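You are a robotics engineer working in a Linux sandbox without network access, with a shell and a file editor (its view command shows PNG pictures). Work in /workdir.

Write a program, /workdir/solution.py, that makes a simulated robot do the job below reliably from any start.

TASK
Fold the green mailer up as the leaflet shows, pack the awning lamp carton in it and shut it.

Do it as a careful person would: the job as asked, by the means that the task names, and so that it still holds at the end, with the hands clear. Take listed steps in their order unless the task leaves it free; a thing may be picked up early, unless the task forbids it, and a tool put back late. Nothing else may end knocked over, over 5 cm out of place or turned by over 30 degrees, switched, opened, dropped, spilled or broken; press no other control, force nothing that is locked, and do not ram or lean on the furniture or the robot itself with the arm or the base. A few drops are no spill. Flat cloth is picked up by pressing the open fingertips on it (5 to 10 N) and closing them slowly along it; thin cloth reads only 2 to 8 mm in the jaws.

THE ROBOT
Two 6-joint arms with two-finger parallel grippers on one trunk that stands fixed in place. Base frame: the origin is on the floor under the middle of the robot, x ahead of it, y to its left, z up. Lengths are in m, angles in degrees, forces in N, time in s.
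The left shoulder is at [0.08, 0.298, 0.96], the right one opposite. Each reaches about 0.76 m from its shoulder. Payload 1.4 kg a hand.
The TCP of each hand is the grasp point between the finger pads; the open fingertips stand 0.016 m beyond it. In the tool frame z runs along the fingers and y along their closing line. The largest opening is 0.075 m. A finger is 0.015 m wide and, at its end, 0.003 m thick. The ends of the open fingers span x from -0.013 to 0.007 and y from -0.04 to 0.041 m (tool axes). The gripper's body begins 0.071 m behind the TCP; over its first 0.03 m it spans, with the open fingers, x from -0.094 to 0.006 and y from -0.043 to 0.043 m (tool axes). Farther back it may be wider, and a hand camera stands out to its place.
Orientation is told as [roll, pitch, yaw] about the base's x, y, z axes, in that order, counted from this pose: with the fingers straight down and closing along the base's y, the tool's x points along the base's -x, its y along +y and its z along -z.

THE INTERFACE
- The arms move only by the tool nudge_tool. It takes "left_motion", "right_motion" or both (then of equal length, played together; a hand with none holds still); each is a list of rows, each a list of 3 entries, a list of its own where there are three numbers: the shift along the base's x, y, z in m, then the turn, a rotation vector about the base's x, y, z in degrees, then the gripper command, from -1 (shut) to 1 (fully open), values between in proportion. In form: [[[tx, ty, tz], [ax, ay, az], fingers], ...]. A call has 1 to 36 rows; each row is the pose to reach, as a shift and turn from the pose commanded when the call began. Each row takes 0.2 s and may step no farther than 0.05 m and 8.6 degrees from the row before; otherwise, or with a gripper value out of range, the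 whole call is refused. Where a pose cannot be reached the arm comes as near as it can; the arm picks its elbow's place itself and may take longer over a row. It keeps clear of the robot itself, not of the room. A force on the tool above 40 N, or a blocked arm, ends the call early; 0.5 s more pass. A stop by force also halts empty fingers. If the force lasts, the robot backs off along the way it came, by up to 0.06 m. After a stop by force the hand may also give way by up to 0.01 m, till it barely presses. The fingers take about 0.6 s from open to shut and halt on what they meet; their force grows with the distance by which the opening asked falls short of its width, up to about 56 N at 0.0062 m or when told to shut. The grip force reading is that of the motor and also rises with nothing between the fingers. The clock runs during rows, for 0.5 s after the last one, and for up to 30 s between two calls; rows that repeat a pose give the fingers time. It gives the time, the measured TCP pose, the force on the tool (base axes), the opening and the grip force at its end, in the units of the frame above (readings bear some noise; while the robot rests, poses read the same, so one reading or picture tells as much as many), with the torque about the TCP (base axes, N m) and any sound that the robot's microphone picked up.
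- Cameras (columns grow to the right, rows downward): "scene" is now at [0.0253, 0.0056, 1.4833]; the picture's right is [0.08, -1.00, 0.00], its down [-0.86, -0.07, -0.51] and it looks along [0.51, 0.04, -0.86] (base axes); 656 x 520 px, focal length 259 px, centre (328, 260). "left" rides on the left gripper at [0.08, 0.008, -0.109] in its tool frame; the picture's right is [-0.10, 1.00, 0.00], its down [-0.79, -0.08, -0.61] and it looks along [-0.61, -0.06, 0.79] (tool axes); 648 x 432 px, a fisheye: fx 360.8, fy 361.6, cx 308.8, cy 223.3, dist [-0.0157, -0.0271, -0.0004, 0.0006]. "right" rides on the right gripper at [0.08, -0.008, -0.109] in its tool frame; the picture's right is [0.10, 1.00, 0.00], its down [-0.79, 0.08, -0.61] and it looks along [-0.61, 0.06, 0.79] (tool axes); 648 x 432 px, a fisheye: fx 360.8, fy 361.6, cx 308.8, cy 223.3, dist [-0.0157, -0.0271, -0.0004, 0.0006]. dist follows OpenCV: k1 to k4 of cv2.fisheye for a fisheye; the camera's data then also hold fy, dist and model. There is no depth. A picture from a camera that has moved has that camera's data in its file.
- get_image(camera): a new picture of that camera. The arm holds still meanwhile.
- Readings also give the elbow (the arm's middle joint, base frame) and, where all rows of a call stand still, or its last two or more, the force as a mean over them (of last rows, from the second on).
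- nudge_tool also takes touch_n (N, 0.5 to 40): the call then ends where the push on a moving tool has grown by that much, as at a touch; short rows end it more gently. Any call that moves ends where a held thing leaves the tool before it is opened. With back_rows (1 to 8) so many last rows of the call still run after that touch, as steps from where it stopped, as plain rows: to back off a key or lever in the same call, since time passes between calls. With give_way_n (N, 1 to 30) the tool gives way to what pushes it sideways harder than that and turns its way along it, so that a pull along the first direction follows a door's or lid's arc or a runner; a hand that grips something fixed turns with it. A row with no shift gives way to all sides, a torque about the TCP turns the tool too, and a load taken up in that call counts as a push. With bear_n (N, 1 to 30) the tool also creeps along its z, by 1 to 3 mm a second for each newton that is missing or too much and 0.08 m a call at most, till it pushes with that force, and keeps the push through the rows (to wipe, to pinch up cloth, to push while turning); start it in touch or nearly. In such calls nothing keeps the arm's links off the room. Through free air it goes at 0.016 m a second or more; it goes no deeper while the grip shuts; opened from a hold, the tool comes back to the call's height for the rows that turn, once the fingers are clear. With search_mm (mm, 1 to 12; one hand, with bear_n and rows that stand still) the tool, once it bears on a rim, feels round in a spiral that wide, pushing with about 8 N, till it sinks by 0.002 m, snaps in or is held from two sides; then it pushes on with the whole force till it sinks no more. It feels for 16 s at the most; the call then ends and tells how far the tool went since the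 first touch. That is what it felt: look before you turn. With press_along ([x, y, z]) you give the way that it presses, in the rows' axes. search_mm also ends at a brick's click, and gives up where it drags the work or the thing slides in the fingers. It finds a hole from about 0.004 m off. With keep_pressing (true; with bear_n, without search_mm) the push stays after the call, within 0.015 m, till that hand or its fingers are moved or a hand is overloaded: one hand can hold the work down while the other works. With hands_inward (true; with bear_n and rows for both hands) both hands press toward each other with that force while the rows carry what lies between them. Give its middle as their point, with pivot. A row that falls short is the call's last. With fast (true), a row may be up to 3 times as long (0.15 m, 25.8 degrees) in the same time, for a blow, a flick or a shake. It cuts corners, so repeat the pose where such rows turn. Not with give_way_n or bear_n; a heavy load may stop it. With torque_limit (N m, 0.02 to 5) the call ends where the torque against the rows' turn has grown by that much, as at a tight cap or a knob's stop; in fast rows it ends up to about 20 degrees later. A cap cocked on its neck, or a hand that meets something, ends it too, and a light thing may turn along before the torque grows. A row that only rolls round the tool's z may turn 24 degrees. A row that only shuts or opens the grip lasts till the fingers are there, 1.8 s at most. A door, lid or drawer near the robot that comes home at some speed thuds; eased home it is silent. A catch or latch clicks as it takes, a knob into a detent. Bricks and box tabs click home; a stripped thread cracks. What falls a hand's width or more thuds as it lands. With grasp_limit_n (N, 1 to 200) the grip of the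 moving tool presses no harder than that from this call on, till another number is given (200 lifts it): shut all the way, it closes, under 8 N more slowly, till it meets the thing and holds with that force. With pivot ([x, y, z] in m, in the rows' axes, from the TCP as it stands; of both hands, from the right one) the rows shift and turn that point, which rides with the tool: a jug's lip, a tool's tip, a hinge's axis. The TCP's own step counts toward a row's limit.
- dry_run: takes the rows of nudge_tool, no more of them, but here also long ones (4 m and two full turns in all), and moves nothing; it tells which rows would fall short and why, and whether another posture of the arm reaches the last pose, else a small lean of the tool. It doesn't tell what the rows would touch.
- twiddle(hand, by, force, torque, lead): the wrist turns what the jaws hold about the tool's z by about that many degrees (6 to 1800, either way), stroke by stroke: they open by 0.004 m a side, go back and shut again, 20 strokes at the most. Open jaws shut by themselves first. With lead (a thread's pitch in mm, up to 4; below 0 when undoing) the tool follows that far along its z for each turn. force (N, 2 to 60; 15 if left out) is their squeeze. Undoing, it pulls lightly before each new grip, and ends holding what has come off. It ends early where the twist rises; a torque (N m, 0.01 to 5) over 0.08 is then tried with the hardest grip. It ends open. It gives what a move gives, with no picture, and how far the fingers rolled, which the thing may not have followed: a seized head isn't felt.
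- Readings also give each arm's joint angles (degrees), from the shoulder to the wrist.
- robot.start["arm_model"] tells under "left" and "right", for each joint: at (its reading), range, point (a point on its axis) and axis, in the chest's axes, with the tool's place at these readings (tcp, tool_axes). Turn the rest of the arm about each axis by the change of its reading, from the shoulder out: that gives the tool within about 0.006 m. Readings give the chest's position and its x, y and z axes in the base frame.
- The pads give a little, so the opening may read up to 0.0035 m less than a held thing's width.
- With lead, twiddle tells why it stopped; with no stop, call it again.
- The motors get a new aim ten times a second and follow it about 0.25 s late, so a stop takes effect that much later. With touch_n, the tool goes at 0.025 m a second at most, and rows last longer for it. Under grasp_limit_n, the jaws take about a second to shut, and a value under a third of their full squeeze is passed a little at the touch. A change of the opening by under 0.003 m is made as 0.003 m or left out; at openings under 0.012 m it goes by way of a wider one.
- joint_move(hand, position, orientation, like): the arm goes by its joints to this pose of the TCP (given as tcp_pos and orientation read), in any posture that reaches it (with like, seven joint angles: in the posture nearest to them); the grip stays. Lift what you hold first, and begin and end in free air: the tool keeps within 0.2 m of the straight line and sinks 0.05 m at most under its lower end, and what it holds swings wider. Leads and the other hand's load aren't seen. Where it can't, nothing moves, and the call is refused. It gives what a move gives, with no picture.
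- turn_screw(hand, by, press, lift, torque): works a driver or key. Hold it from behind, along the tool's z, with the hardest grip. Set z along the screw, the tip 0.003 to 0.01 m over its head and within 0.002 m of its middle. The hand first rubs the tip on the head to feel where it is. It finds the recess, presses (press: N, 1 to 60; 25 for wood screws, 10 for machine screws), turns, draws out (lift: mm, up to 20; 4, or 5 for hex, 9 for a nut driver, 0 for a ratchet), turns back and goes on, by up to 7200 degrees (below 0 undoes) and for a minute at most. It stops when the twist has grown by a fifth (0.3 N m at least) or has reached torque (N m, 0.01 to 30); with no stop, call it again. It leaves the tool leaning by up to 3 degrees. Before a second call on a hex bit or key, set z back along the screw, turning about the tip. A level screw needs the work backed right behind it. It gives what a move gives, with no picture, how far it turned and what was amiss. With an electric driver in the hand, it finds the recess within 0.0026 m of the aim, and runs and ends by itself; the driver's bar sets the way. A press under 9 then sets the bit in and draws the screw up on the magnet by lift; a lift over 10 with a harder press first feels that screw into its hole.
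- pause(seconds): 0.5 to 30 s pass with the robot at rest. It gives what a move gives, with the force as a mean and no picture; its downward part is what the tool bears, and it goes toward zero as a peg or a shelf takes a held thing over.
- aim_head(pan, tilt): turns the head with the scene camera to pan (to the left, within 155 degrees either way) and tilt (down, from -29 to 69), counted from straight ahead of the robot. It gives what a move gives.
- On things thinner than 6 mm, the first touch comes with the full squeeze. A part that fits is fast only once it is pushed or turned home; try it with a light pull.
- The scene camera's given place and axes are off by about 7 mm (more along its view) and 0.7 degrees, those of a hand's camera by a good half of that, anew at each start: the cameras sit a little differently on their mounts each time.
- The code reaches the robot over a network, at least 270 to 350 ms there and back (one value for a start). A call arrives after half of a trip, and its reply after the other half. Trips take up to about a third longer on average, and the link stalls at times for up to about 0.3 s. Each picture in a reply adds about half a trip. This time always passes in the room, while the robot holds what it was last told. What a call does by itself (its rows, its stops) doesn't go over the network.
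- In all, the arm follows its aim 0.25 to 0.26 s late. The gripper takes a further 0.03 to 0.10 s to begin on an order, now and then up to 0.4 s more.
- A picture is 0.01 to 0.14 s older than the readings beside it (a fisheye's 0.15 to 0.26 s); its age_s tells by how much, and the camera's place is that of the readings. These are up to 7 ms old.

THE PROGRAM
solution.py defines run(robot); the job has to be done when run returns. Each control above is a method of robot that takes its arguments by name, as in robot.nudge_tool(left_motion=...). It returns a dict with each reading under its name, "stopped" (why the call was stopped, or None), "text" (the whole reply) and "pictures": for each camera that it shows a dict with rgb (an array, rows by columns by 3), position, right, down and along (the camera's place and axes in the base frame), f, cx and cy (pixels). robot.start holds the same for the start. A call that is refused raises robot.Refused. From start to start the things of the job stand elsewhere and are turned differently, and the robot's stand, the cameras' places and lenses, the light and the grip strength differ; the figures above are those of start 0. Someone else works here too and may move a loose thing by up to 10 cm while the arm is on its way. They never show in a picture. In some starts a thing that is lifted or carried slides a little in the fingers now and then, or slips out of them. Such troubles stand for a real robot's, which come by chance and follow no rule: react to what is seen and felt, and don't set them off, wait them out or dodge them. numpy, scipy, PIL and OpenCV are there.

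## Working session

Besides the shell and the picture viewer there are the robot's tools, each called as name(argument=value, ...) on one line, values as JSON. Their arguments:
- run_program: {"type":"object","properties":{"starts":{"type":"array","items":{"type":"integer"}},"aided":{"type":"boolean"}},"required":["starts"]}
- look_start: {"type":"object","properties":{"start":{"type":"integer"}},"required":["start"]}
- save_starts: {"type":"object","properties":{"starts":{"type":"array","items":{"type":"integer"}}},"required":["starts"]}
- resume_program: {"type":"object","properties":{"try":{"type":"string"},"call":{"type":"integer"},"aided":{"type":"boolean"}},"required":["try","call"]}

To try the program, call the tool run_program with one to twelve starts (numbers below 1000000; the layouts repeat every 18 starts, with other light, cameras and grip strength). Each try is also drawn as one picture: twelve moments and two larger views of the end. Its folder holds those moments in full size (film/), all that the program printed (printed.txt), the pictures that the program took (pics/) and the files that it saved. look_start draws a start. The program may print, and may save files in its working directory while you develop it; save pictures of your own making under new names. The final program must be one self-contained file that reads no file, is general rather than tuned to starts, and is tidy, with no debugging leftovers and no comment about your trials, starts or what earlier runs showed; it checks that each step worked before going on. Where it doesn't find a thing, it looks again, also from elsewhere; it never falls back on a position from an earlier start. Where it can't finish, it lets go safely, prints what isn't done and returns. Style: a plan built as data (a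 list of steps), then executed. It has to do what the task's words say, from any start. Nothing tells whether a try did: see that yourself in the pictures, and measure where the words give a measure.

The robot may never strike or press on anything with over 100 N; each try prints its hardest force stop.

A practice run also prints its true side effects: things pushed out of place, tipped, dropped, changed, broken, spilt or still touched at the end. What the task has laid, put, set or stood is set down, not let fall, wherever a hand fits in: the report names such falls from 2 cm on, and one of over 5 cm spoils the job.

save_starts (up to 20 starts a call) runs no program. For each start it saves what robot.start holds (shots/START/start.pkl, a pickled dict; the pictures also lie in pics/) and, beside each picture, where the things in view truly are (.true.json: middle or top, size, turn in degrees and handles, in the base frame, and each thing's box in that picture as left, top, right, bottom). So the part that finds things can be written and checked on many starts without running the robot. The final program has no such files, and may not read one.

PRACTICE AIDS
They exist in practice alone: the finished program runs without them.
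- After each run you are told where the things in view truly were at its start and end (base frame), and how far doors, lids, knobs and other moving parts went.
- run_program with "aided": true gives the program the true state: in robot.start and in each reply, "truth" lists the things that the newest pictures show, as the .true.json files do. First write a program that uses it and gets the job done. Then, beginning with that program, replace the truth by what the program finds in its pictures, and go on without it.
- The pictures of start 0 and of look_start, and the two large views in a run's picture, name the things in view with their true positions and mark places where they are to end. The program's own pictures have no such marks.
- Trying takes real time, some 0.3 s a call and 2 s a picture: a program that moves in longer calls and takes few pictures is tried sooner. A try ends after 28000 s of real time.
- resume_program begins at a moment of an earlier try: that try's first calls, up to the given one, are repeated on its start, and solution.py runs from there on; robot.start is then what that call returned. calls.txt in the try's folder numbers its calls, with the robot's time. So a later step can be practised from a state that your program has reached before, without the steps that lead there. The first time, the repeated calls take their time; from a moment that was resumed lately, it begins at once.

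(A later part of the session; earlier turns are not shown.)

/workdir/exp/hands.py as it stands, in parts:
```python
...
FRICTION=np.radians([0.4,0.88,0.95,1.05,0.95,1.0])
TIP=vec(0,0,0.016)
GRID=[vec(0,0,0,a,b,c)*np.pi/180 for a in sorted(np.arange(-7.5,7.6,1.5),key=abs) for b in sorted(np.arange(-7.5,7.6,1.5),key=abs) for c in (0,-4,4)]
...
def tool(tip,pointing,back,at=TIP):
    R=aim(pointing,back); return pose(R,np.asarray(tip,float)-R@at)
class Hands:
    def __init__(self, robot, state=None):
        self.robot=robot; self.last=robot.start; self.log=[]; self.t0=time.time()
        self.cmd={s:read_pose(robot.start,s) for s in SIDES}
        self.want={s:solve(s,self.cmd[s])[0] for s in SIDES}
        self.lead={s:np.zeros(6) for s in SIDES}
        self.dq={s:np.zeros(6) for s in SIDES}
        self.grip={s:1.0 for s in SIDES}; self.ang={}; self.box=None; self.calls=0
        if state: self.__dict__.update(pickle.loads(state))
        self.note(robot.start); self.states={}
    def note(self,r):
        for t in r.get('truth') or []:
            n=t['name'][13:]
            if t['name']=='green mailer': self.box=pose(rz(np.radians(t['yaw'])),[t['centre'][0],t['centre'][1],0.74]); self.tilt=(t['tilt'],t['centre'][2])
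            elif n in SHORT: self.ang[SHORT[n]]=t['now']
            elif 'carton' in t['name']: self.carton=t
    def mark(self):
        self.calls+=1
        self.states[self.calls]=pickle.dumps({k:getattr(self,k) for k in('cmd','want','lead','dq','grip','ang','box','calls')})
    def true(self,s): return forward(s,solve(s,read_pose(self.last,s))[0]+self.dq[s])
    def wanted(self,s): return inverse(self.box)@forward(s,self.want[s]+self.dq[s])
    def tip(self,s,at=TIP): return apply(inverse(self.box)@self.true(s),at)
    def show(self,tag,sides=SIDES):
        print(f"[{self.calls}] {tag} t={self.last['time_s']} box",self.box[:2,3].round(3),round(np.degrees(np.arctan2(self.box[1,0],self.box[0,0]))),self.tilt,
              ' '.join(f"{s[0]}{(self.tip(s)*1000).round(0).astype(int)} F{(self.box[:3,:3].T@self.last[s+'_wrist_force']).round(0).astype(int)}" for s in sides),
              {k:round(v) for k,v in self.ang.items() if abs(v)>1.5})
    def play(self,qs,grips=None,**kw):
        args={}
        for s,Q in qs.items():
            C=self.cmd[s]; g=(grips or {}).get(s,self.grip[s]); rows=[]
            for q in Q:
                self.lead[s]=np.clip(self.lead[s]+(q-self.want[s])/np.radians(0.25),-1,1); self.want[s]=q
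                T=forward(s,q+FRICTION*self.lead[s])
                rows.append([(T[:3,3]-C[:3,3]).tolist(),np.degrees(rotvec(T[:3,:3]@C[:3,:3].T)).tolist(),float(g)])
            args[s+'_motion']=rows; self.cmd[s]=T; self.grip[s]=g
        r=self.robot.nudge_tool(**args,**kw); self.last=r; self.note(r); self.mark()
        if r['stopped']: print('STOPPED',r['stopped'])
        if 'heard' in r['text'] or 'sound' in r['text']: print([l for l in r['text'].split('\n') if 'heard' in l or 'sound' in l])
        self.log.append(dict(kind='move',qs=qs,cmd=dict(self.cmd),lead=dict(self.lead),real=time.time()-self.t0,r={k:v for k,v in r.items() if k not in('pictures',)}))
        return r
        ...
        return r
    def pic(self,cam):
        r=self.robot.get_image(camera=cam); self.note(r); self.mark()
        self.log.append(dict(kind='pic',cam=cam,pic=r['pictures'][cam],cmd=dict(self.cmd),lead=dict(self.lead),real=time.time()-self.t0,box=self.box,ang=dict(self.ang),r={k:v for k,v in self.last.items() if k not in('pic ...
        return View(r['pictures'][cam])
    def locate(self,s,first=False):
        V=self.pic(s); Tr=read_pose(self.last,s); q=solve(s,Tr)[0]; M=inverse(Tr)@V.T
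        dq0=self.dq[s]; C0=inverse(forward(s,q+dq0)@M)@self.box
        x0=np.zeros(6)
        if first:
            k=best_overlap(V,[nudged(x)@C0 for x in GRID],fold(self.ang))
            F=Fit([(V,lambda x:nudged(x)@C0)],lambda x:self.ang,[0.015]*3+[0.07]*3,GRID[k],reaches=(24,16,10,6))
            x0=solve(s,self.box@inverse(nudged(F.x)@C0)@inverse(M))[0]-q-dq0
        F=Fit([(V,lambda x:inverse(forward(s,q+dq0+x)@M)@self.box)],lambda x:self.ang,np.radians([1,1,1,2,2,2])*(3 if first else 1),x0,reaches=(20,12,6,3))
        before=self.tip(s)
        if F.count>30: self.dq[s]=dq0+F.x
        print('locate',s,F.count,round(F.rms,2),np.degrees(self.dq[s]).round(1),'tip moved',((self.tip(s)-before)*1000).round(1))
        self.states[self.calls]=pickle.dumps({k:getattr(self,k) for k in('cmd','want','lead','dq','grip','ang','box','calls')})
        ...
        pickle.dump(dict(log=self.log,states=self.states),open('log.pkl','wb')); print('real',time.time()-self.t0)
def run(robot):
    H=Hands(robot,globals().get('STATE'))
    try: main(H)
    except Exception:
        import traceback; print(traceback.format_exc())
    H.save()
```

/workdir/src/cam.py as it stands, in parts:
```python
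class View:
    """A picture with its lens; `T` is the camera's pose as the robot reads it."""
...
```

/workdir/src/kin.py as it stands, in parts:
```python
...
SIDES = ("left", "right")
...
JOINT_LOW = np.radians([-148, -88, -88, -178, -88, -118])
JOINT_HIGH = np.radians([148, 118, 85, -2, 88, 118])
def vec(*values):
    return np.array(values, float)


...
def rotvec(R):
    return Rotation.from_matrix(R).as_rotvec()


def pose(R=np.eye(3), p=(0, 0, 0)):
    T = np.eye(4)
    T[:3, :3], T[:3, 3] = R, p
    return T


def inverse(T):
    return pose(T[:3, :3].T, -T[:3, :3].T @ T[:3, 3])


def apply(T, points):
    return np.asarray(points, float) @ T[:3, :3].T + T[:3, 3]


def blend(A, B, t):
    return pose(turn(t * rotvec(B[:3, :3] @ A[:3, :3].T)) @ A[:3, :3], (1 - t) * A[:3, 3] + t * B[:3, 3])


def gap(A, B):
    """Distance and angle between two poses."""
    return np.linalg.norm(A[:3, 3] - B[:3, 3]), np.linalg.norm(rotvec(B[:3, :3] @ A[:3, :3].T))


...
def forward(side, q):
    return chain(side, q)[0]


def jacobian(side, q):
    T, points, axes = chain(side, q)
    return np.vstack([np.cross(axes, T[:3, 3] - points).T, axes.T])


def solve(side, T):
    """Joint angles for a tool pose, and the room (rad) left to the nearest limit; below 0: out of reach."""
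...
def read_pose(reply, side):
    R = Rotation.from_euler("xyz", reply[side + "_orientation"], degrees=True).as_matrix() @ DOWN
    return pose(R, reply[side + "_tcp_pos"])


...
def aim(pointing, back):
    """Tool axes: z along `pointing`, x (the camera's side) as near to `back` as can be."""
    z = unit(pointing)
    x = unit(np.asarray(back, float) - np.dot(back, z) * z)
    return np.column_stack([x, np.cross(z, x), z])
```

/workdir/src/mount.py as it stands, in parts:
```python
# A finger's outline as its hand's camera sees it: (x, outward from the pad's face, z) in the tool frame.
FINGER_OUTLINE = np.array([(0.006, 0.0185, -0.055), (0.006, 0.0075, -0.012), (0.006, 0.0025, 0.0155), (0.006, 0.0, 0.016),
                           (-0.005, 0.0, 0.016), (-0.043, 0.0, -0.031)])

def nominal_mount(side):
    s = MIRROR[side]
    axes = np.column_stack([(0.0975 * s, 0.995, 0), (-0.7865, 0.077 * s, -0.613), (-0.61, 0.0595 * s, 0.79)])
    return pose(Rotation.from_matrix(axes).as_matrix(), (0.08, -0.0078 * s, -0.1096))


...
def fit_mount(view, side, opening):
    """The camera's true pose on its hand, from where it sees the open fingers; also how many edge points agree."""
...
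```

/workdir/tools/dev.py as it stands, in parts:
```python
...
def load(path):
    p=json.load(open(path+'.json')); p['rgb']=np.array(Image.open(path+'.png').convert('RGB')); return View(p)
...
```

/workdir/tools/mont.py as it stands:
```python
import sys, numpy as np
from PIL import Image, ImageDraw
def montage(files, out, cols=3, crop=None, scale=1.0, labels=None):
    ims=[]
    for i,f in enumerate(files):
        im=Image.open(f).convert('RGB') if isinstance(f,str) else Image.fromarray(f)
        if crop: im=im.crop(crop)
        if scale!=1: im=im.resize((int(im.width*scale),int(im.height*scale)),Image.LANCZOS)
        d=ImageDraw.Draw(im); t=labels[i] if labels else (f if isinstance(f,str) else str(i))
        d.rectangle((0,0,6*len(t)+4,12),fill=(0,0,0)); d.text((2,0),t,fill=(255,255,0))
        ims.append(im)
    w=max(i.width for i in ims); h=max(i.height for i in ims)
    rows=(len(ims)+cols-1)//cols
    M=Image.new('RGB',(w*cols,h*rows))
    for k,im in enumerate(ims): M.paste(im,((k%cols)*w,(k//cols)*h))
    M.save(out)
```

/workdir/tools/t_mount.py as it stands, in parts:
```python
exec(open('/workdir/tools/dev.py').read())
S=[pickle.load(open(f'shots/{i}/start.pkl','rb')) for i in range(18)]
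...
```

```bash
cd /workdir; python3 - <<'E'
s=open('src/mount.py').read()
a=s.index('FINGER_OUTLINE ='); b=s.index('\n\n\ndef nominal')
s=s[:a]+'''FINGER_OUTLINE = np.array([(0.006, 0.025, -0.055), (0.006, 0.0073, -0.0111), (0.006, 0.0025, 0.0159),
                           (0.006, -0.0004, 0.0147), (-0.0076, 0.0002, 0.016), (-0.043, 0.0008, -0.031)])'''+s[b:]
open('src/mount.py','w').write(s)
exec(open('/workdir/tools/dev.py').read())
np.set_printoptions(precision=2,suppress=True,linewidth=200)
L=pickle.load(open('runs/004_start4/log.pkl','rb'))['log']
for s in SIDES:
  for e in [e for e in L if e['kind']=='move'][1:7]:
    qc=solve(s,e['cmd'][s])[0]; q=solve(s,read_pose(e['r'],s))[0]; J=jacobian(s,q)
    print(s,'err',np.degrees(qc-q),'tau',-J.T@np.r_[e['r'][s+'_wrist_force'],e['r'][s+'_moment']],e['r'][s+'_wrist_force'],e['r'][s+'_moment'])
# free-air regression of each joint's torque on all joint errors
L=pickle.load(open('runs/003_start0/log.pkl','rb')); M=[e for e in L if e['kind']=='move'][1:112]
E=[];T=[]
for s in SIDES:
  for e in M:
    qc=solve(s,e['cmd'][s])[0]; q=solve(s,read_pose(e['r'],s))[0]; J=jacobian(s,q); E.append(qc-q); T.append(-J.T@np.r_[e['r'][s+'_wrist_force'],e['r'][s+'_moment']])
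E=np.array(E);T=np.array(T); K=np.linalg.lstsq(E,T,rcond=None)[0]; print(K.T,(T-E@K).std(0),T.std(0))
E
```

```text
left err [-0.48  1.07  0.26 -0.73 -0.49  0.77] tau [-0.31  0.62  0.47  0.07  0.01  0.07] [0.9, 0.2, 1.4] [-0.02, 0.08, 0.07]
left err [-0.7   4.73  0.97 -5.29 -0.69 -0.28] tau [-0.56  4.95  1.49 -1.27 -0.14  0.02] [-2.1, 2.6, 14.2] [-0.03, 0.12, -0.04]
left err [-0.7   4.72  0.96 -5.28 -0.69 -0.28] tau [-0.59  5.31  1.44 -1.46 -0.13  0.02] [-3.0, 3.1, 15.4] [-0.05, 0.03, -0.03]
left err [-0.7   4.7   1.   -5.3  -0.69 -0.28] tau [-0.54  5.63  1.5  -1.59 -0.14  0.03] [-3.3, 3.1, 16.4] [-0.01, 0.04, -0.03]
left err [-0.7   4.72  0.96 -5.28 -0.69 -0.28] tau [-0.89  5.04  1.06 -1.68 -0.01  0.02] [-3.6, 4.1, 15.2] [-0.05, 0.03, 0.0]
left err [-0.7   4.73  0.97 -5.29 -0.69 -0.28] tau [-1.    5.39  1.46 -1.51 -0.03  0.02] [-2.6, 3.9, 15.7] [-0.07, 0.1, 0.0]
right err [-0.46  1.02  0.39 -0.59 -0.94 -0.88] tau [-0.09  0.63  0.52  0.08  0.17 -0.15] [0.3, 0.8, 2.0] [-0.07, 0.03, -0.09]
right err [ 0.06  3.74  1.41 -5.2   0.75 -0.79] tau [ 0.42  4.25  0.99 -1.12  0.44 -0.09] [-3.1, -3.3, 18.0] [-0.72, 0.1, 0.01]
right err [ 1.6   4.05 -0.27 -6.67 -1.08  1.42] tau [ 1.54  4.32  0.01 -1.98 -0.31  0.25] [-4.6, -8.4, 19.9] [-0.78, 0.03, 0.07]
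right err [ 2.25  3.8  -0.3  -8.98 -3.37  2.37] tau [ 2.16  3.77 -0.9  -2.6  -0.85  0.41] [-5.2, -11.0, 19.3] [-0.83, 0.09, 0.08]
right err [ 2.11  0.59 -0.75 -7.16 -4.06  2.33] tau [ 2.2   1.75 -0.57 -1.34 -1.12  0.4 ] [-1.5, -9.0, 9.3] [-0.49, 0.01, 0.09]
right err [ 0.49 -0.41 -0.9  -2.6  -2.18  1.5 ] tau [ 0.54 -0.92 -1.59 -0.8  -0.44  0.22] [-2.4, -3.5, -0.8] [-0.05, -0.04, 0.02]
[[ 29.92  -0.74   4.62  -0.78   0.76   0.13]
 [ -0.86   8.22  32.91   2.43   2.34  -0.95]
 [ -0.95 -20.09  62.62   3.23   3.2   -0.73]
 [ -0.84 -21.97  33.54   4.14   1.83   0.98]
 [-15.53   0.45  -1.05   0.8    3.04  -2.44]
 [  4.02  -0.75   0.98   0.44   0.02   3.54]] [0.32 0.23 0.43 0.29 0.14 0.07] [0.38 0.55 1.19 0.74 0.19 0.1 ]
```

save_starts(starts=[22,40,58,76,94])

```text
shots/22: start.pkl, pics/000_scene.true.json, pics/000_right.true.json, pics/000_left.true.json
shots/40: start.pkl, pics/000_scene.true.json, pics/000_right.true.json, pics/000_left.true.json
shots/58: start.pkl, pics/000_scene.true.json, pics/000_right.true.json, pics/000_left.true.json
shots/76: start.pkl, pics/000_scene.true.json, pics/000_right.true.json, pics/000_left.true.json
shots/94: start.pkl, pics/000_scene.true.json, pics/000_right.true.json, pics/000_left.true.json
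```

```bash
cd /workdir; python3 - <<'E'
s=open('exp/hands.py').read()
a=s.index('    def play('); b=s.index('    def pic(')
s=s[:a]+'''    def play(self,qs,grips=None,push=None,**kw):
        P={}
        for s,Q in qs.items():
            P[s]=[self.cmd[s]]; F0=self.push[s]; F1=self.box[:3,:3]@np.array(push[s],float) if s in (push or {}) else F0
            for i,q in enumerate(Q):
                self.lead[s]=np.clip(self.lead[s]+(q-self.want[s])/np.radians(0.25),-1,1); self.want[s]=q
                J=jacobian(s,q); lever=forward(s,q)[:3,:3]@self.at[s]; F=F0+(F1-F0)*min(1,(i+1)/min(len(Q),3))
                P[s].append(forward(s,np.clip(q+FRICTION*self.lead[s]+J.T@np.r_[F,np.cross(lever,F)]/STIFF,JOINT_LOW,JOINT_HIGH)))
            self.push[s]=F1
        rows={s:[] for s in qs}
        for i in range(len(Q)):
            n=max(int(max(d/0.048,np.degrees(a)/8.3))+1 for d,a in (gap(P[s][i],P[s][i+1]) for s in qs))
            for s in qs: rows[s]+=[blend(P[s][i],P[s][i+1],(k+1)/n) for k in range(n)]
        for k in range(0,len(rows[s]),36):
            args={}
            for s in qs:
                C=self.cmd[s]; g=self.grip[s]=(grips or {}).get(s,self.grip[s])
                args[s+'_motion']=[[(T[:3,3]-C[:3,3]).tolist(),np.degrees(rotvec(T[:3,:3]@C[:3,:3].T)).tolist(),float(g)] for T in rows[s][k:k+36]]
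                self.cmd[s]=rows[s][k:k+36][-1]
            r=self.robot.nudge_tool(**args,**kw); self.last=r; self.note(r); self.mark()
            if r['stopped']: print('STOPPED',r['stopped'])
            extra=[l for l in r['text'].split('\\n') if not l.startswith(('left_','right_','chest','head','time_s','left joints','right joints'))]
            if extra: print('TEXT',extra)
            self.log.append(dict(kind='move',qs=qs,cmd=dict(self.cmd),lead=dict(self.lead),real=time.time()-self.t0,r={k:v for k,v in r.items() if k not in('pictures',)}))
        return r
    def go(self,ways,grips=None,push=None,step=0.035,ang=6.5,hold=0,frame=None,**kw):
        """ways: side -> pose or list of poses in the box frame (lists of equal length)"""
        F=self.box if frame is None else frame
        ways={s:[F@T for T in (w if isinstance(w,list) else [w])] for s,w in ways.items()}
        at={s:forward(s,self.want[s]+self.dq[s]) for s in ways}; qs={s:[] for s in ways}
        for k in range(len(next(iter(ways.values())))):
            n=1
            for s in ways:
                d,a=gap(at[s],ways[s][k]); n=max(n,int(np.ceil(d/step)),int(np.ceil(np.degrees(a)/ang)))
            for s in ways:
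                for i in range(n):
                    q,room=solve(s,blend(at[s],ways[s][k],(i+1)/n))
                    if room<0 and i==n-1: print('NO ROOM',s,np.degrees(q).round(0),room)
                    qs[s].append(np.clip(q-self.dq[s],JOINT_LOW,JOINT_HIGH))
                at[s]=ways[s][k]
        for s in qs: qs[s]+=[qs[s][-1]]*hold
        return self.play(qs,grips,push,**kw)
'''+s[b:]
s=s.replace("TIP=vec(","STIFF=vec(75,75,75,13,13,10)\nKEYS=('cmd','want','lead','dq','grip','ang','box','calls','push','at','mount','tilt')\n_out=open('log.txt','w')\ndef print(*a): _out.write(' '.join(map(str,a))+'\\n'); _out.flush()\nTIP=vec(")
s=s.replace("for k in('cmd','want','lead','dq','grip','ang','box','calls')","for k in KEYS")
s=s.replace("        if state: self.__dict__.update(pickle.loads(state))","""        self.push={s:np.zeros(3) for s in SIDES}; self.at={s:TIP for s in SIDES}
        if state: self.__dict__.update(pickle.loads(state))
        else: self.mount={s:fit_mount(View(robot.start['pictures'][s]),s,0.075)[0] for s in SIDES}""")
s=s.replace("M=inverse(Tr)@V.T","M=self.mount[s]")
s=s.replace("def tip(self,s,at=TIP): return apply(inverse(self.box)@self.true(s),at)","def tip(self,s): return apply(inverse(self.box)@self.true(s),self.at[s])")
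s=s.replace("""f"{s[0]}{(self.tip(s)*1000).round(0).astype(int)} F""","""f"{s[0]}{(self.tip(s)*1000).round(1)} F""")
s=s.replace("def run(robot):","""def pad(R,outward,opening=0.075):
    \"\"\"inner end edge of the finger that lies toward `outward`\"\"\"
    return vec(0,np.sign(R[:,1]@np.array(outward,float))*opening/2,0.0155)
def run(robot):""")
open('exp/hands.py','w').write(s)
E
cat > exp/e3.py <<'E'
def scoop(H,s,hinge,out,L,back,tilt=22,hold=None):
    hinge=vec(*hinge); out=vec(*out); up=vec(0,0,1); a=np.radians(tilt); pr=-np.sin(a)*out-np.cos(a)*up
    A=H.at[s]=pad(aim(pr,back),out); o='left' if s=='right' else 'right'
    T=lambda r,z: tool(hinge+out*r+up*z,pr,back,A)
    H.go({s:T(L+0.01,0.09),o:pose(hold[:3,:3],hold[:3,3]+[0,0,0.09])},{o:-1,s:1})
    H.locate(s,True); H.locate(o,True)
    H.go({s:T(L+0.008,0.02),o:hold},push={o:(0,0,-10)},step=0.02)
    H.locate(s); H.pic('scene'); H.show('low')
    H.go({s:T(L+0.006,0.001)},push={s:(0,0,-2)},step=0.007); H.show('down')
    H.go({s:T(L,0.001)},push={s:-4*out-1.5*up},step=0.002); H.show('in')
    H.go({s:T(L,0.001)},push={s:-5*out},hold=2); H.show('in2')
    for phi in (5,12,25,40):
        p=np.radians(phi); H.go({s:T(L*np.cos(p),L*np.sin(p))},push={s:-5*(out*np.cos(p)+up*np.sin(p))*(1 if phi<30 else 0.3)},step=0.004); H.show(f'phi {phi}')
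    H.pic(s)
    return T
def bends(H,s,T,r=0.045):
    for phi in (70,95,125,150):
        p=np.radians(phi); z=min(r*np.sin(p),0.04)
        H.go({s:[T(0.04/np.tan(np.radians(min(phi,100))),0.04),T(z/np.tan(p)+0.001,z)]},push={s:(0,0,0)},step=0.012); H.show(f'push {phi}')
        H.go({s:[T(z/np.tan(p)+0.02,z+0.01),T(0.065,0.035)]},step=0.015); H.show('release')
    H.robot.pause(seconds=3); H.mark(); H.pic('scene'); H.show('later')
def main(H):
    f=H.robot.start['pictures']['scene']['f']; v=int(np.argmin(abs(np.array(FS)-f))); print('variant',v)
    if v==0:
        T=scoop(H,'right',(0.1782,0,0),(1,0,0),0.061,(0,-1,0),hold=tool([-0.04,0,0.003],(0.2,0,-1),(0,-1,0))); bends(H,'right',T)
    if v==1:
        T=scoop(H,'right',(0.06,-0.0665,0),(0,-1,0),0.063,(1,0,0),hold=tool([-0.07,0.03,0.003],(0.4,0,-1),(0,-1,0))); bends(H,'right',T)
    if v==2:
        T=scoop(H,'right',(0.105,0.093,0),(1,0,0),0.0624,(0,-1,0),hold=tool([-0.06,0.02,0.003],(0.3,0,-1),(0,-1,0))); bends(H,'right',T)
    if v==3:
        T=scoop(H,'right',(0.1782,0,0),(1,0,0),0.061,(0,-1,0),tilt=40,hold=tool([-0.04,0,0.003],(0.2,0,-1),(0,-1,0))); bends(H,'right',T)
E
python3 -c "
import json
print('FS=',[json.load(open(f'shots/{i}/pics/000_scene.json'))['f'] for i in (4,22,40,58,76,94)])" | tee exp/fs.py
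echo 'tools/build.sh src/kin.py src/cam.py src/model.py src/fit.py src/mount.py exp/hands.py exp/fs.py "$@"' > tools/bx.sh; chmod +x tools/bx.sh; tools/bx.sh exp/e3.py
cat > tools/fake.py <<'E'
# kinematic stand-in, only to catch program errors before a run
import pickle,sys,json,os
i=sys.argv[1]; src=open('/workdir/solution.py').read(); os.makedirs('/tmp/fk',exist_ok=True); os.chdir('/tmp/fk'); G={}; exec(src,G); np=G['np']
class R:
    class Refused(Exception): pass
    def __init__(s):
        s.start=pickle.load(open(f'/workdir/shots/{i}/start.pkl','rb')); s.start['truth']=json.load(open(f'/workdir/shots/{i}/pics/000_scene.true.json'))['things']; s.r=dict(s.start); s.T={k:G['read_pose'](s.start,k) for k in G['SIDES']}
    def nudge_tool(s,**k):
        for side in G['SIDES']:
            if side+'_motion' in k:
                m=k[side+'_motion'][-1]; T=s.T[side]=G['pose'](G['turn'](np.radians(m[1]))@s.T[side][:3,:3],s.T[side][:3,3]+m[0]); n=len(k[side+'_motion'])
                s.r[side+'_tcp_pos']=T[:3,3]; s.r[side+'_orientation']=G['Rotation'].from_matrix(T[:3,:3]@G['DOWN']).as_euler('xyz',degrees=True)
        s.r['time_s']=round(s.r['time_s']+0.85+0.2*n,1)
        return dict(s.r)
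    def pause(s,**k): return dict(s.r)
    def get_image(s,camera): p=dict(s.start['pictures'][camera]); p['rgb']=p['rgb']*0; return dict(pictures={camera:p})
G['run'](R()); print(''.join(l for l in open('log.txt') if l[0]!='[' and not l.startswith('locate'))[-2500:], [l for l in open('log.txt') if l[0]=='['][-1:])
E
for i in 4 22 40 58; do python3 tools/fake.py $i; done
```

```text
FS= [266.5, 270.3, 325.8, 267.6, 299.3, 260.4]
variant 0
real 0.9790596961975098
 ['[24] later t=33.6 box [0.422 0.079] -110 (0, 0.741) l[-46.3 -18.2 -33.4] F[-1 -1  0] r[243.    0.7  37. ] F[0 0 0] {}\n']
variant 1
real 0.8425776958465576
 ['[24] later t=34.2 box [0.422 0.079] -110 (0, 0.741) l[-78.   13.  -39.6] F[ 0 -1  0] r[  66.7 -132.9   39. ] F[-1  0  0] {}\n']
variant 2
real 0.8495378494262695
 ['[24] later t=34.0 box [0.422 0.079] -110 (0, 0.741) l[-66.9   2.2 -37. ] F[ 0  0 -1] r[169.9  94.9  38.2] F[0 0 1] {}\n']
variant 3
real 0.8836565017700195
 ['[24] later t=33.6 box [0.422 0.079] -110 (0, 0.741) l[-46.3 -18.2 -33.4] F[1 0 1] r[247.7  -6.9  36.6] F[ 1  1 -1] {}\n']
```

run_program(starts=[4,22,40,58], aided=true)

```text
start 4: the program ran to its end; ended at 41 s after 24 calls; force stops 0; side effects: spare mailer is still touched; picture: runs/006_start4/film.png
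truly, at the start (base frame, m): green mailer middle [0.422, 0.079, 0.741], turned -110.0 degrees; awning lamp carton middle [0.738, -0.245, 0.756], turned -81.0 degrees; green mailer inside top [0.426, 0.078, 0.743], turned -110.0 degrees; green mailer front wall middle [0.33, 0.112, 0.741], turned to 0.0 degrees (shut 90.0, open 0.0); green mailer left front ear middle [0.376, 0.239, 0.741], turned to -0.0 degrees (shut 90.0, open 0.0); green mailer right front ear middle [0.286, -0.016, 0.741], turned to -0.0 degrees (shut 90.0, open 0.0); green mailer left outer wall middle [0.469, 0.211, 0.741], turned to 0.0 degrees (shut 90.0, open 0.0); green mailer right outer wall middle [0.376, -0.053, 0.741], turned to 0.0 degrees (shut 90.0, open 0.0); green mailer left wall top middle [0.481, 0.244, 0.741], turned to 0.0 degrees (shut 90.0, open 0.0); green mailer back wall middle [0.515, 0.046, 0.741], turned to -0.0 degrees (shut 90.0, open 0.0); green mailer right wall top middle [0.364, -0.086, 0.741], turned to 0.0 degrees (shut 90.0, open 0.0); green mailer left inner wall middle [0.492, 0.276, 0.741], turned to 0.0 degrees (shut 90.0, open 0.0); green mailer left back ear middle [0.559, 0.174, 0.741], turned to 0.0 degrees (shut 90.0, open 0.0); green mailer right inner wall middle [0.352, -0.118, 0.741], turned to 0.0 degrees (shut 90.0, open 0.0); green mailer right back ear middle [0.468, -0.08, 0.741], turned to 0.0 degrees (shut 90.0, open 0.0); green mailer lid middle [0.606, 0.014, 0.741], turned to -0.0 degrees (shut 90.0, open 0.0)
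truly, at the end (base frame, m): green mailer middle [0.422, 0.079, 0.741], turned -110.0 degrees; awning lamp carton middle [0.738, -0.245, 0.756], turned -81.0 degrees; green mailer inside top [0.426, 0.078, 0.743], turned -110.0 degrees; green mailer right inner wall middle [0.353, -0.118, 0.742], turned to 0.8 degrees (shut 90.0, open 0.0); green mailer right wall top middle [0.364, -0.086, 0.742], turned to 0.7 degrees (shut 90.0, open 0.0); green mailer left outer wall middle [0.469, 0.211, 0.742], turned to 0.0 degrees (shut 90.0, open 0.0); green mailer right outer wall middle [0.376, -0.053, 0.741], turned to -0.0 degrees (shut 90.0, open 0.0); green mailer front wall middle [0.33, 0.112, 0.742], turned to 0.0 degrees (shut 90.0, open 0.0); green mailer left front ear middle [0.376, 0.239, 0.742], turned to 0.0 degrees (shut 90.0, open 0.0); green mailer left wall top middle [0.481, 0.244, 0.742], turned to -0.0 degrees (shut 90.0, open 0.0); green mailer back wall middle [0.515, 0.046, 0.741], turned to -0.0 degrees (shut 90.0, open 0.0); green mailer right front ear middle [0.286, -0.016, 0.742], turned to 0.0 degrees (shut 90.0, open 0.0); green mailer right back ear middle [0.469, -0.08, 0.742], turned to 0.0 degrees (shut 90.0, open 0.0); green mailer left back ear middle [0.559, 0.174, 0.742], turned to 0.0 degrees (shut 90.0, open 0.0); green mailer left inner wall middle [0.492, 0.276, 0.742], turned to -0.0 degrees (shut 90.0, open 0.0); green mailer lid middle [0.606, 0.014, 0.741], turned to -0.0 degrees (shut 90.0, open 0.0)
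truly, parts that move: green mailer front wall turns from 90 (shut) to 0 (open) degrees: 0 at the start, 0 to 0 on the way, 0 at the end; green mailer left front ear turns from 90 (shut) to 0 (open) degrees: -0 at the start, -0 to -0 on the way, 0 at the end; green mailer right front ear turns from 90 (shut) to 0 (open) degrees: -0 at the start, -0 to -0 on the way, 0 at the end; green mailer left outer wall turns from 90 (shut) to 0 (open) degrees: 0 at the start, 0 to 0 on the way, 0 at the end; green mailer right outer wall turns from 90 (shut) to 0 (open) degrees: 0 at the start, 0 to 4.1 on the way, -0 at the end; green mailer left wall top turns from 90 (shut) to 0 (open) degrees: 0 at the start, 0 to 0 on the way, -0 at the end; green mailer back wall turns from 90 (shut) to 0 (open) degrees: -0 at the start, -0 to -0 on the way, -0 at the end; green mailer right wall top turns from 90 (shut) to 0 (open) degrees: 0 at the start, 0 to 3 on the way, 0.7 at the end

start 22: the program ran to its end; ended at 43 s after 24 calls; force stops 0; side effects: none; picture: runs/006_start22/film.png
truly, at the start (base frame, m): green mailer middle [0.422, 0.079, 0.741], turned -110.0 degrees; awning lamp carton middle [0.738, -0.245, 0.756], turned -81.0 degrees; green mailer inside top [0.426, 0.078, 0.743], turned -110.0 degrees; green mailer front wall middle [0.33, 0.112, 0.741], turned to 0.0 degrees (shut 90.0, open 0.0); green mailer left front ear middle [0.376, 0.239, 0.741], turned to -0.0 degrees (shut 90.0, open 0.0); green mailer right front ear middle [0.286, -0.016, 0.741], turned to -0.0 degrees (shut 90.0, open 0.0); green mailer left outer wall middle [0.469, 0.211, 0.741], turned to 0.0 degrees (shut 90.0, open 0.0); green mailer left wall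 top middle [0.481, 0.244, 0.741], turned to 0.0 degrees (shut 90.0, open 0.0); green mailer right outer wall middle [0.376, -0.053, 0.741], turned to 0.0 degrees (shut 90.0, open 0.0); green mailer left inner wall middle [0.492, 0.276, 0.741], turned to 0.0 degrees (shut 90.0, open 0.0); green mailer back wall middle [0.515, 0.046, 0.741], turned to -0.0 degrees (shut 90.0, open 0.0); green mailer right wall top middle [0.364, -0.086, 0.741], turned to 0.0 degrees (shut 90.0, open 0.0); green mailer left back ear middle [0.559, 0.174, 0.741], turned to 0.0 degrees (shut 90.0, open 0.0); green mailer right inner wall middle [0.352, -0.118, 0.741], turned to 0.0 degrees (shut 90.0, open 0.0); green mailer right back ear middle [0.468, -0.08, 0.741], turned to 0.0 degrees (shut 90.0, open 0.0); green mailer lid middle [0.606, 0.014, 0.741], turned to -0.0 degrees (shut 90.0, open 0.0)
truly, at the end (base frame, m): green mailer middle [0.422, 0.079, 0.741], turned -110.0 degrees; awning lamp carton middle [0.738, -0.245, 0.756], turned -81.0 degrees; green mailer inside top [0.426, 0.078, 0.743], turned -110.0 degrees; green mailer left outer wall middle [0.469, 0.211, 0.741], turned to 0.0 degrees (shut 90.0, open 0.0); green mailer front wall middle [0.33, 0.112, 0.741], turned to 0.0 degrees (shut 90.0, open 0.0); green mailer left back ear middle [0.559, 0.174, 0.741], turned to 0.0 degrees (shut 90.0, open 0.0); green mailer right front ear middle [0.286, -0.016, 0.741], turned to -0.0 degrees (shut 90.0, open 0.0); green mailer left wall top middle [0.481, 0.244, 0.741], turned to 0.0 degrees (shut 90.0, open 0.0); green mailer back wall middle [0.515, 0.046, 0.741], turned to -0.0 degrees (shut 90.0, open 0.0); green mailer right outer wall middle [0.376, -0.053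, 0.741], turned to 0.0 degrees (shut 90.0, open 0.0); green mailer left inner wall middle [0.492, 0.276, 0.741], turned to 0.0 degrees (shut 90.0, open 0.0); green mailer left front ear middle [0.376, 0.239, 0.741], turned to -0.0 degrees (shut 90.0, open 0.0); green mailer right wall top middle [0.364, -0.086, 0.741], turned to 0.0 degrees (shut 90.0, open 0.0); green mailer left lid wing middle [0.647, 0.127, 0.741], turned to 0.0 degrees (shut 90.0, open 0.0); green mailer right inner wall middle [0.352, -0.118, 0.741], turned to 0.0 degrees (shut 90.0, open 0.0); green mailer lid middle [0.606, 0.014, 0.741], turned to -0.0 degrees (shut 90.0, open 0.0)
truly, parts that move: green mailer front wall turns from 90 (shut) to 0 (open) degrees: 0 at the start, 0 to 0 on the way, 0 at the end; green mailer left front ear turns from 90 (shut) to 0 (open) degrees: -0 at the start, -0 to -0 on the way, -0 at the end; green mailer right front ear turns from 90 (shut) to 0 (open) degrees: -0 at the start, -0 to -0 on the way, -0 at the end; green mailer left outer wall turns from 90 (shut) to 0 (open) degrees: 0 at the start, 0 to 0 on the way, 0 at the end; green mailer left wall top turns from 90 (shut) to 0 (open) degrees: 0 at the start, 0 to 0 on the way, 0 at the end; green mailer right outer wall turns from 90 (shut) to 0 (open) degrees: 0 at the start, 0 to 0 on the way, 0 at the end; green mailer left inner wall turns from 90 (shut) to 0 (open) degrees: 0 at the start, 0 to 0 on the way, 0 at the end; green mailer back wall turns from 90 (shut) to 0 (open) degrees: -0 at the start, -0 to -0 on the way, -0 at the end

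start 40: the program ran to its end; ended at 42 s after 24 calls; force stops 0; side effects: spare mailer is still touched; picture: runs/006_start40/film.png
truly, at the start (base frame, m): green mailer middle [0.422, 0.079, 0.741], turned -110.0 degrees; awning lamp carton middle [0.738, -0.245, 0.756], turned -81.0 degrees; green mailer inside top [0.426, 0.078, 0.743], turned -110.0 degrees; green mailer front wall middle [0.33, 0.112, 0.741], turned to 0.0 degrees (shut 90.0, open 0.0); green mailer left front ear middle [0.376, 0.239, 0.741], turned to -0.0 degrees (shut 90.0, open 0.0); green mailer left outer wall middle [0.469, 0.211, 0.741], turned to 0.0 degrees (shut 90.0, open 0.0); green mailer left wall top middle [0.481, 0.244, 0.741], turned to 0.0 degrees (shut 90.0, open 0.0); green mailer left inner wall middle [0.492, 0.276, 0.741], turned to 0.0 degrees (shut 90.0, open 0.0); green mailer back wall middle [0.515, 0.046, 0.741], turned to -0.0 degrees (shut 90.0, open 0.0); green mailer left back ear middle [0.559, 0.174, 0.741], turned to 0.0 degrees (shut 90.0, open 0.0); green mailer right front ear middle [0.286, -0.016, 0.741], turned to -0.0 degrees (shut 90.0, open 0.0); green mailer right outer wall middle [0.376, -0.053, 0.741], turned to 0.0 degrees (shut 90.0, open 0.0); green mailer right wall top middle [0.364, -0.086, 0.741], turned to 0.0 degrees (shut 90.0, open 0.0); green mailer right back ear middle [0.468, -0.08, 0.741], turned to 0.0 degrees (shut 90.0, open 0.0); green mailer right inner wall middle [0.352, -0.118, 0.741], turned to 0.0 degrees (shut 90.0, open 0.0); green mailer left lid wing middle [0.647, 0.127, 0.741], turned to 0.0 degrees (shut 90.0, open 0.0)
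truly, at the end (base frame, m): green mailer middle [0.422, 0.079, 0.741], turned -110.0 degrees; awning lamp carton middle [0.738, -0.245, 0.756], turned -81.0 degrees; green mailer inside top [0.426, 0.078, 0.743], turned -110.0 degrees; green mailer right back ear middle [0.469, -0.08, 0.742], turned to 1.0 degrees (shut 90.0, open 0.0); green mailer left outer wall middle [0.469, 0.211, 0.742], turned to 0.0 degrees (shut 90.0, open 0.0); green mailer left wall top middle [0.481, 0.244, 0.742], turned to -0.0 degrees (shut 90.0, open 0.0); green mailer right outer wall middle [0.376, -0.053, 0.741], turned to -0.0 degrees (shut 90.0, open 0.0); green mailer right wall top middle [0.364, -0.086, 0.741], turned to 0.0 degrees (shut 90.0, open 0.0); green mailer left back ear middle [0.559, 0.174, 0.742], turned to 0.0 degrees (shut 90.0, open 0.0); green mailer left front ear middle [0.376, 0.238, 0.742], turned to 0.0 degrees (shut 90.0, open 0.0); green mailer back wall middle [0.515, 0.046, 0.742], turned to 0.0 degrees (shut 90.0, open 0.0); green mailer right lid wing middle [0.567, -0.1, 0.742], turned to 0.0 degrees (shut 90.0, open 0.0); green mailer right inner wall middle [0.353, -0.118, 0.741], turned to 0.0 degrees (shut 90.0, open 0.0); green mailer front wall middle [0.33, 0.112, 0.742], turned to 0.0 degrees (shut 90.0, open 0.0); green mailer left inner wall middle [0.492, 0.276, 0.742], turned to -0.0 degrees (shut 90.0, open 0.0); drill bit middle [0.565, -0.21, 0.743], turned -7.0 degrees
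truly, parts that move: green mailer front wall turns from 90 (shut) to 0 (open) degrees: 0 at the start, 0 to 0 on the way, 0 at the end; green mailer left front ear turns from 90 (shut) to 0 (open) degrees: -0 at the start, -0 to -0 on the way, 0 at the end; green mailer left outer wall turns from 90 (shut) to 0 (open) degrees: 0 at the start, 0 to 0 on the way, 0 at the end; green mailer left wall top turns from 90 (shut) to 0 (open) degrees: 0 at the start, 0 to 0 on the way, -0 at the end; green mailer left inner wall turns from 90 (shut) to 0 (open) degrees: 0 at the start, 0 to 0 on the way, -0 at the end; green mailer back wall turns from 90 (shut) to 0 (open) degrees: -0 at the start, -0 to -0 on the way, 0 at the end; green mailer left back ear turns from 90 (shut) to 0 (open) degrees: 0 at the start, 0 to 0 on the way, 0 at the end; green mailer right front ear turns from 90 (shut) to 0 (open) degrees: -0 at the start, -0 to -0 on the way, -0 at the end

start 58: the program ran to its end; ended at 41 s after 24 calls; force stops 0; side effects: spare mailer is still touched; picture: runs/006_start58/film.png
truly, at the start (base frame, m): green mailer middle [0.422, 0.079, 0.741], turned -110.0 degrees; awning lamp carton middle [0.738, -0.245, 0.756], turned -81.0 degrees; green mailer inside top [0.426, 0.078, 0.743], turned -110.0 degrees; green mailer front wall middle [0.33, 0.112, 0.741], turned to 0.0 degrees (shut 90.0, open 0.0); green mailer right front ear middle [0.286, -0.016, 0.741], turned to -0.0 degrees (shut 90.0, open 0.0); green mailer left front ear middle [0.376, 0.239, 0.741], turned to -0.0 degrees (shut 90.0, open 0.0); green mailer right outer wall middle [0.376, -0.053, 0.741], turned to 0.0 degrees (shut 90.0, open 0.0);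 green mailer left outer wall middle [0.469, 0.211, 0.741], turned to 0.0 degrees (shut 90.0, open 0.0); green mailer right wall top middle [0.364, -0.086, 0.741], turned to 0.0 degrees (shut 90.0, open 0.0); green mailer back wall middle [0.515, 0.046, 0.741], turned to -0.0 degrees (shut 90.0, open 0.0); green mailer left wall top middle [0.481, 0.244, 0.741], turned to 0.0 degrees (shut 90.0, open 0.0); green mailer right inner wall middle [0.352, -0.118, 0.741], turned to 0.0 degrees (shut 90.0, open 0.0); green mailer left inner wall middle [0.492, 0.276, 0.741], turned to 0.0 degrees (shut 90.0, open 0.0); green mailer right back ear middle [0.468, -0.08, 0.741], turned to 0.0 degrees (shut 90.0, open 0.0); green mailer left back ear middle [0.559, 0.174, 0.741], turned to 0.0 degrees (shut 90.0, open 0.0); green mailer lid middle [0.606, 0.014, 0.741], turned to -0.0 degrees (shut 90.0, open 0.0)
truly, at the end (base frame, m): green mailer middle [0.422, 0.079, 0.741], turned -110.0 degrees; awning lamp carton middle [0.738, -0.245, 0.756], turned -81.0 degrees; green mailer inside top [0.426, 0.078, 0.743], turned -110.0 degrees; green mailer right inner wall middle [0.352, -0.118, 0.741], turned to 0.0 degrees (shut 90.0, open 0.0); green mailer right wall top middle [0.364, -0.086, 0.741], turned to -0.0 degrees (shut 90.0, open 0.0); green mailer left outer wall middle [0.469, 0.211, 0.741], turned to 0.0 degrees (shut 90.0, open 0.0); green mailer front wall middle [0.33, 0.112, 0.742], turned to 0.0 degrees (shut 90.0, open 0.0); green mailer right outer wall middle [0.376, -0.053, 0.741], turned to 0.0 degrees (shut 90.0, open 0.0); green mailer left front ear middle [0.376, 0.239, 0.742], turned to 0.0 degrees (shut 90.0, open 0.0); green mailer left wall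 top middle [0.481, 0.244, 0.742], turned to -0.0 degrees (shut 90.0, open 0.0); green mailer back wall middle [0.515, 0.046, 0.742], turned to 0.0 degrees (shut 90.0, open 0.0); green mailer left back ear middle [0.559, 0.174, 0.742], turned to 0.0 degrees (shut 90.0, open 0.0); green mailer right front ear middle [0.286, -0.016, 0.742], turned to 0.0 degrees (shut 90.0, open 0.0); green mailer right back ear middle [0.468, -0.08, 0.742], turned to 0.0 degrees (shut 90.0, open 0.0); green mailer left inner wall middle [0.492, 0.276, 0.742], turned to -0.0 degrees (shut 90.0, open 0.0); green mailer lid middle [0.606, 0.014, 0.742], turned to -0.0 degrees (shut 90.0, open 0.0)
truly, parts that move: green mailer front wall turns from 90 (shut) to 0 (open) degrees: 0 at the start, 0 to 0 on the way, 0 at the end; green mailer right front ear turns from 90 (shut) to 0 (open) degrees: -0 at the start, -0 to -0 on the way, 0 at the end; green mailer left front ear turns from 90 (shut) to 0 (open) degrees: -0 at the start, -0 to -0 on the way, 0 at the end; green mailer right outer wall turns from 90 (shut) to 0 (open) degrees: 0 at the start, 0 to 0 on the way, 0 at the end; green mailer left outer wall turns from 90 (shut) to 0 (open) degrees: 0 at the start, 0 to 0 on the way, 0 at the end; green mailer right wall top turns from 90 (shut) to 0 (open) degrees: 0 at the start, 0 to 0 on the way, -0 at the end; green mailer back wall turns from 90 (shut) to 0 (open) degrees: -0 at the start, -0 to -0 on the way, 0 at the end; green mailer left wall top turns from 90 (shut) to 0 (open) degrees: 0 at the start, 0 to 0 on the way, -0 at the end
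```

```bash
cd /workdir; for d in runs/005*; do sed -e 's/box \[[^]]*\] -110 (0, 0.741)//' -e 's/  */ /g' $d/log.txt; done
```

```text
sed: can't read runs/005*/log.txt: No such file or directory
```

```bash
cd /workdir; for d in runs/006_start{4,22,40,58}; do sed -e 's/box \[[^]]*\] -110 (0, 0.741)//' -e 's/  */ /g' $d/log.txt | head -17 | cut -c1-170; tail -1 $d/log.txt; done
```

```text
variant 0
locate right 250 0.45 [ 0.5 -2.6 2.9 -2.5 1.5 1.8] tip moved [ 2.1 -1.8 1.2]
locate left 224 0.5 [ 1.8 1.4 -2.3 2.9 1.9 -4.6] tip moved [-4. -2.3 2.8]
locate right 208 0.59 [ 0.4 -2.3 3. -3.2 1.4 1.7] tip moved [-0.7 1. -1.8]
[6] low t=6.9 l[-47.9 -17.7 1.3] F[-2 4 14] r[249.6 -3.1 17.4] F[0 1 2] {}
[7] down t=9.4 l[-47.8 -17.6 1. ] F[-3 4 14] r[248.8 -4.2 2.6] F[ 3 0 11] {}
[8] in t=11.1 l[-47.9 -17.6 1.1] F[-3 3 13] r[237.2 0.2 3.3] F[ 7 -4 4] {}
[9] in2 t=12.5 l[-47.9 -17.7 1.1] F[-2 4 14] r[236.8 0.3 3.5] F[ 7 -4 2] {}
[10] phi 5 t=13.7 l[-47.9 -17.7 1.1] F[-3 5 14] r[236.7 0.4 4.9] F[ 5 -1 -2] {}
[11] phi 12 t=15.0 l[-47.9 -17.7 1.1] F[-2 4 14] r[236.5 0.4 10. ] F[ 5 1 -3] {'right outer': 2}
[12] phi 25 t=16.7 l[-47.9 -17.7 1.1] F[-2 4 15] r[235.9 0.3 19.6] F[ 6 0 -3] {'right outer': 4, 'right top': 3, 'right inner': 3}
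[13] phi 40 t=18.4 l[-47.9 -17.7 1.1] F[-2 4 15] r[225.8 1.7 33.8] F[ 1 1 -4] {}
[15] push 70 t=20.7 l[-47.8 -17.7 1.1] F[-2 3 14] r[196.8 -1.5 39.4] F[ 2 -3 1] {}
[16] release t=22.5 l[-47.8 -17.8 1.1] F[-2 0 14] r[246.7 -3.4 30.7] F[-4 3 -1] {}
[17] push 95 t=24.7 l[-47.8 -17.8 1.1] F[-2 0 13] r[176.5 0.3 41.7] F[ 3 -2 0] {}
[18] release t=26.7 l[-47.8 -17.8 1.1] F[-2 -1 14] r[245.8 -2.7 31.8] F[-4 3 -2] {}
[19] push 125 t=29.4 l[-47.8 -17.8 1.1] F[-1 1 13] r[153.1 1.4 39.4] F[ 4 -3 0] {}
real 211.11428833007812
variant 1
TEXT ['right hand out of reach, approached as far as the arm can: row 16 (row 16: the arm would meet the other arm; short by 0.01 m and 1.0 degrees)']
locate right 244 0.41 [ 1. -0.6 1.6 -1.7 1.5 2. ] tip moved [-2. -3.8 -2.4]
locate left 215 0.48 [ 1.7 2.4 -4.4 4.4 2. -4.6] tip moved [-3.3 -2.4 5.2]
TEXT ['left hand out of reach, approached as far as the arm can: row 1 (row 1: the arm would meet the other arm; short by 0.042 m and 4.0 degrees)']
locate right 237 0.43 [ 1.2 -0.5 1.8 -2.2 1.6 2.1] tip moved [-1.3 -1.5 -1.7]
[6] low t=7.2 l[-73.7 29.2 103.1] F[ 2 -9 0] r[ 66.6 -145.1 81.8] F[-1 -1 2] {}
[7] down t=9.8 l[-73.9 29.4 103. ] F[ 2 -9 0] r[ 68.5 -140.3 56.7] F[ 0 -2 2] {}
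[8] in t=11.4 l[-74. 29.4 103. ] F[ 1 -9 -1] r[ 70.7 -119. 55.5] F[ 1 -1 2] {}
[9] in2 t=12.9 l[-74.1 29.5 103. ] F[ 2 -8 0] r[ 71.1 -112.7 56.5] F[ 3 -1 1] {}
[10] phi 5 t=14.2 l[-74. 29.6 102.8] F[ 1 -8 0] r[ 68.6 -111.6 64.4] F[ 3 -1 -2] {}
[11] phi 12 t=15.4 l[-74.2 29.6 102.8] F[ 3 -8 -1] r[ 63.9 -110.9 71.1] F[ 4 0 -2] {}
[12] phi 25 t=17.2 l[-74.3 29.7 102.8] F[ 2 -8 0] r[ 65.9 -106.5 78.8] F[ 3 -1 -2] {}
TEXT ['right hand out of reach, approached as far as the arm can: row 4 (row 4: the arm would meet the other arm; short by 0.003 m and 0.0 degrees)']
[13] phi 40 t=18.9 l[-74.4 29.8 102.8] F[ 2 -8 -1] r[ 67.5 -109.8 83.9] F[ 2 -1 -4] {}
[15] push 70 t=21.2 l[-74.5 29.9 102.7] F[ 2 -7 -1] r[ 66.6 -84.6 84.6] F[ 4 -1 -1] {}
[16] release t=23.1 l[-74.6 29.9 102.7] F[ 1 -6 0] r[ 67.6 -137. 78.7] F[-3 0 1] {}
real 111.45248246192932
variant 2
locate right 214 0.41 [ 0.4 -2.6 3.9 -3.5 1.5 2. ] tip moved [ 1.1 -1.6 1.3]
locate left 226 0.45 [ 1.7 2.1 -3.5 3.7 1.8 -4.8] tip moved [-3.5 -2.5 3.2]
locate right 181 0.55 [ 0.5 -2.5 4.3 -4.1 1.4 1.5] tip moved [-0.5 -0.9 -2. ]
[6] low t=7.1 l[-66.5 5.7 0.3] F[-2 5 15] r[173.5 88. 20.3] F[0 0 1] {}
[7] down t=9.6 l[-66.6 5.6 0.1] F[-2 5 13] r[172.3 88.9 2.2] F[-1 1 4] {}
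[8] in t=11.2 l[-66.6 5.6 0.1] F[-2 3 13] r[163.8 92. 3.3] F[ 7 -5 1] {}
[9] in2 t=12.7 l[-66.6 5.6 0.1] F[-3 4 14] r[163.5 91.7 4.9] F[ 9 -5 1] {}
[10] phi 5 t=13.9 l[-66.6 5.6 0.1] F[-2 4 13] r[163.4 91.8 6.3] F[ 6 -2 -2] {'right back ear': 2}
[11] phi 12 t=15.3 l[-66.6 5.6 0.1] F[-3 4 14] r[147.5 89.1 14. ] F[ 1 -1 -2] {}
[12] phi 25 t=16.9 l[-66.6 5.6 0.1] F[-2 3 14] r[145.7 91.2 20.2] F[ 1 0 -3] {}
[13] phi 40 t=18.8 l[-66.6 5.6 0.1] F[-2 3 14] r[152.5 89.3 30.5] F[ 0 0 -2] {}
[15] push 70 t=20.9 l[-66.6 5.6 0.1] F[-3 4 14] r[119.3 93.7 42.9] F[ 3 -3 2] {}
[16] release t=22.8 l[-66.6 5.6 0.1] F[-3 2 15] r[175.5 87.8 23.3] F[-6 4 -2] {}
[17] push 95 t=25.0 l[-66.6 5.6 0.1] F[-2 3 13] r[103.4 93.3 43.7] F[ 4 -5 1] {}
[18] release t=27.1 l[-66.6 5.6 0.1] F[-3 3 13] r[174.4 88.7 26. ] F[-4 5 -3] {}
[19] push 125 t=29.7 l[-66.6 5.6 0.1] F[-3 4 13] r[79. 93.8 40.2] F[ 6 -8 1] {}
real 212.22494292259216
variant 3
locate right 243 0.47 [ 0.1 -2.8 3.1 -3.3 1.4 2.2] tip moved [ 1.8 -0.7 1.7]
locate left 224 0.5 [ 1.8 1.4 -2.1 2.7 1.7 -4.6] tip moved [-4.4 -2.2 2. ]
locate right 224 0.53 [ 0. -2.4 3.3 -3.6 1.3 1.6] tip moved [ 1.4 -0.8 -2.6]
[6] low t=6.9 l[-47. -18.2 0.5] F[-1 3 14] r[251.3 -5.2 15.2] F[1 0 2] {}
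[7] down t=9.2 l[-47.1 -18.1 0.4] F[-2 3 14] r[248.8 -5. 3.5] F[5 1 9] {}
[8] in t=10.9 l[-47.2 -18.1 0.4] F[-2 3 14] r[238.5 1.1 4. ] F[ 8 -1 7] {}
[9] in2 t=12.3 l[-47.3 -18.1 0.4] F[-2 2 14] r[238.4 2. 4.2] F[ 9 -4 6] {}
[10] phi 5 t=13.5 l[-47.2 -18.1 0.4] F[-2 2 14] r[238.5 0.7 4.7] F[ 6 1 -2] {}
[11] phi 12 t=14.8 l[-47.2 -18. 0.4] F[-3 2 15] r[229.4 3.3 15.1] F[ 2 0 -3] {}
[12] phi 25 t=16.4 l[-47.1 -18.1 0.5] F[-2 3 14] r[224.5 4.8 27.1] F[ 1 -1 -3] {}
[13] phi 40 t=18.1 l[-47.2 -18.1 0.5] F[-2 1 14] r[223.6 0.1 36.5] F[ 1 -1 -3] {}
[15] push 70 t=20.2 l[-47.2 -18.1 0.5] F[-2 2 15] r[195.5 -1.2 39.6] F[ 4 -3 2] {}
[16] release t=22.0 l[-47.2 -18.1 0.5] F[-2 2 13] r[245.5 -3. 31.8] F[-1 1 2] {}
[17] push 95 t=24.4 l[-47.1 -18.1 0.5] F[-2 2 14] r[176. 0.1 40.6] F[ 3 -1 2] {}
[18] release t=26.4 l[-47.1 -18.1 0.5] F[-2 2 14] r[243.3 0.6 31.8] F[-3 4 -2] {}
[19] push 125 t=29.0 l[-47.1 -18.1 0.5] F[-1 3 13] r[152.9 0.2 37.7] F[ 4 -3 1] {}
real 218.6684913635254
```

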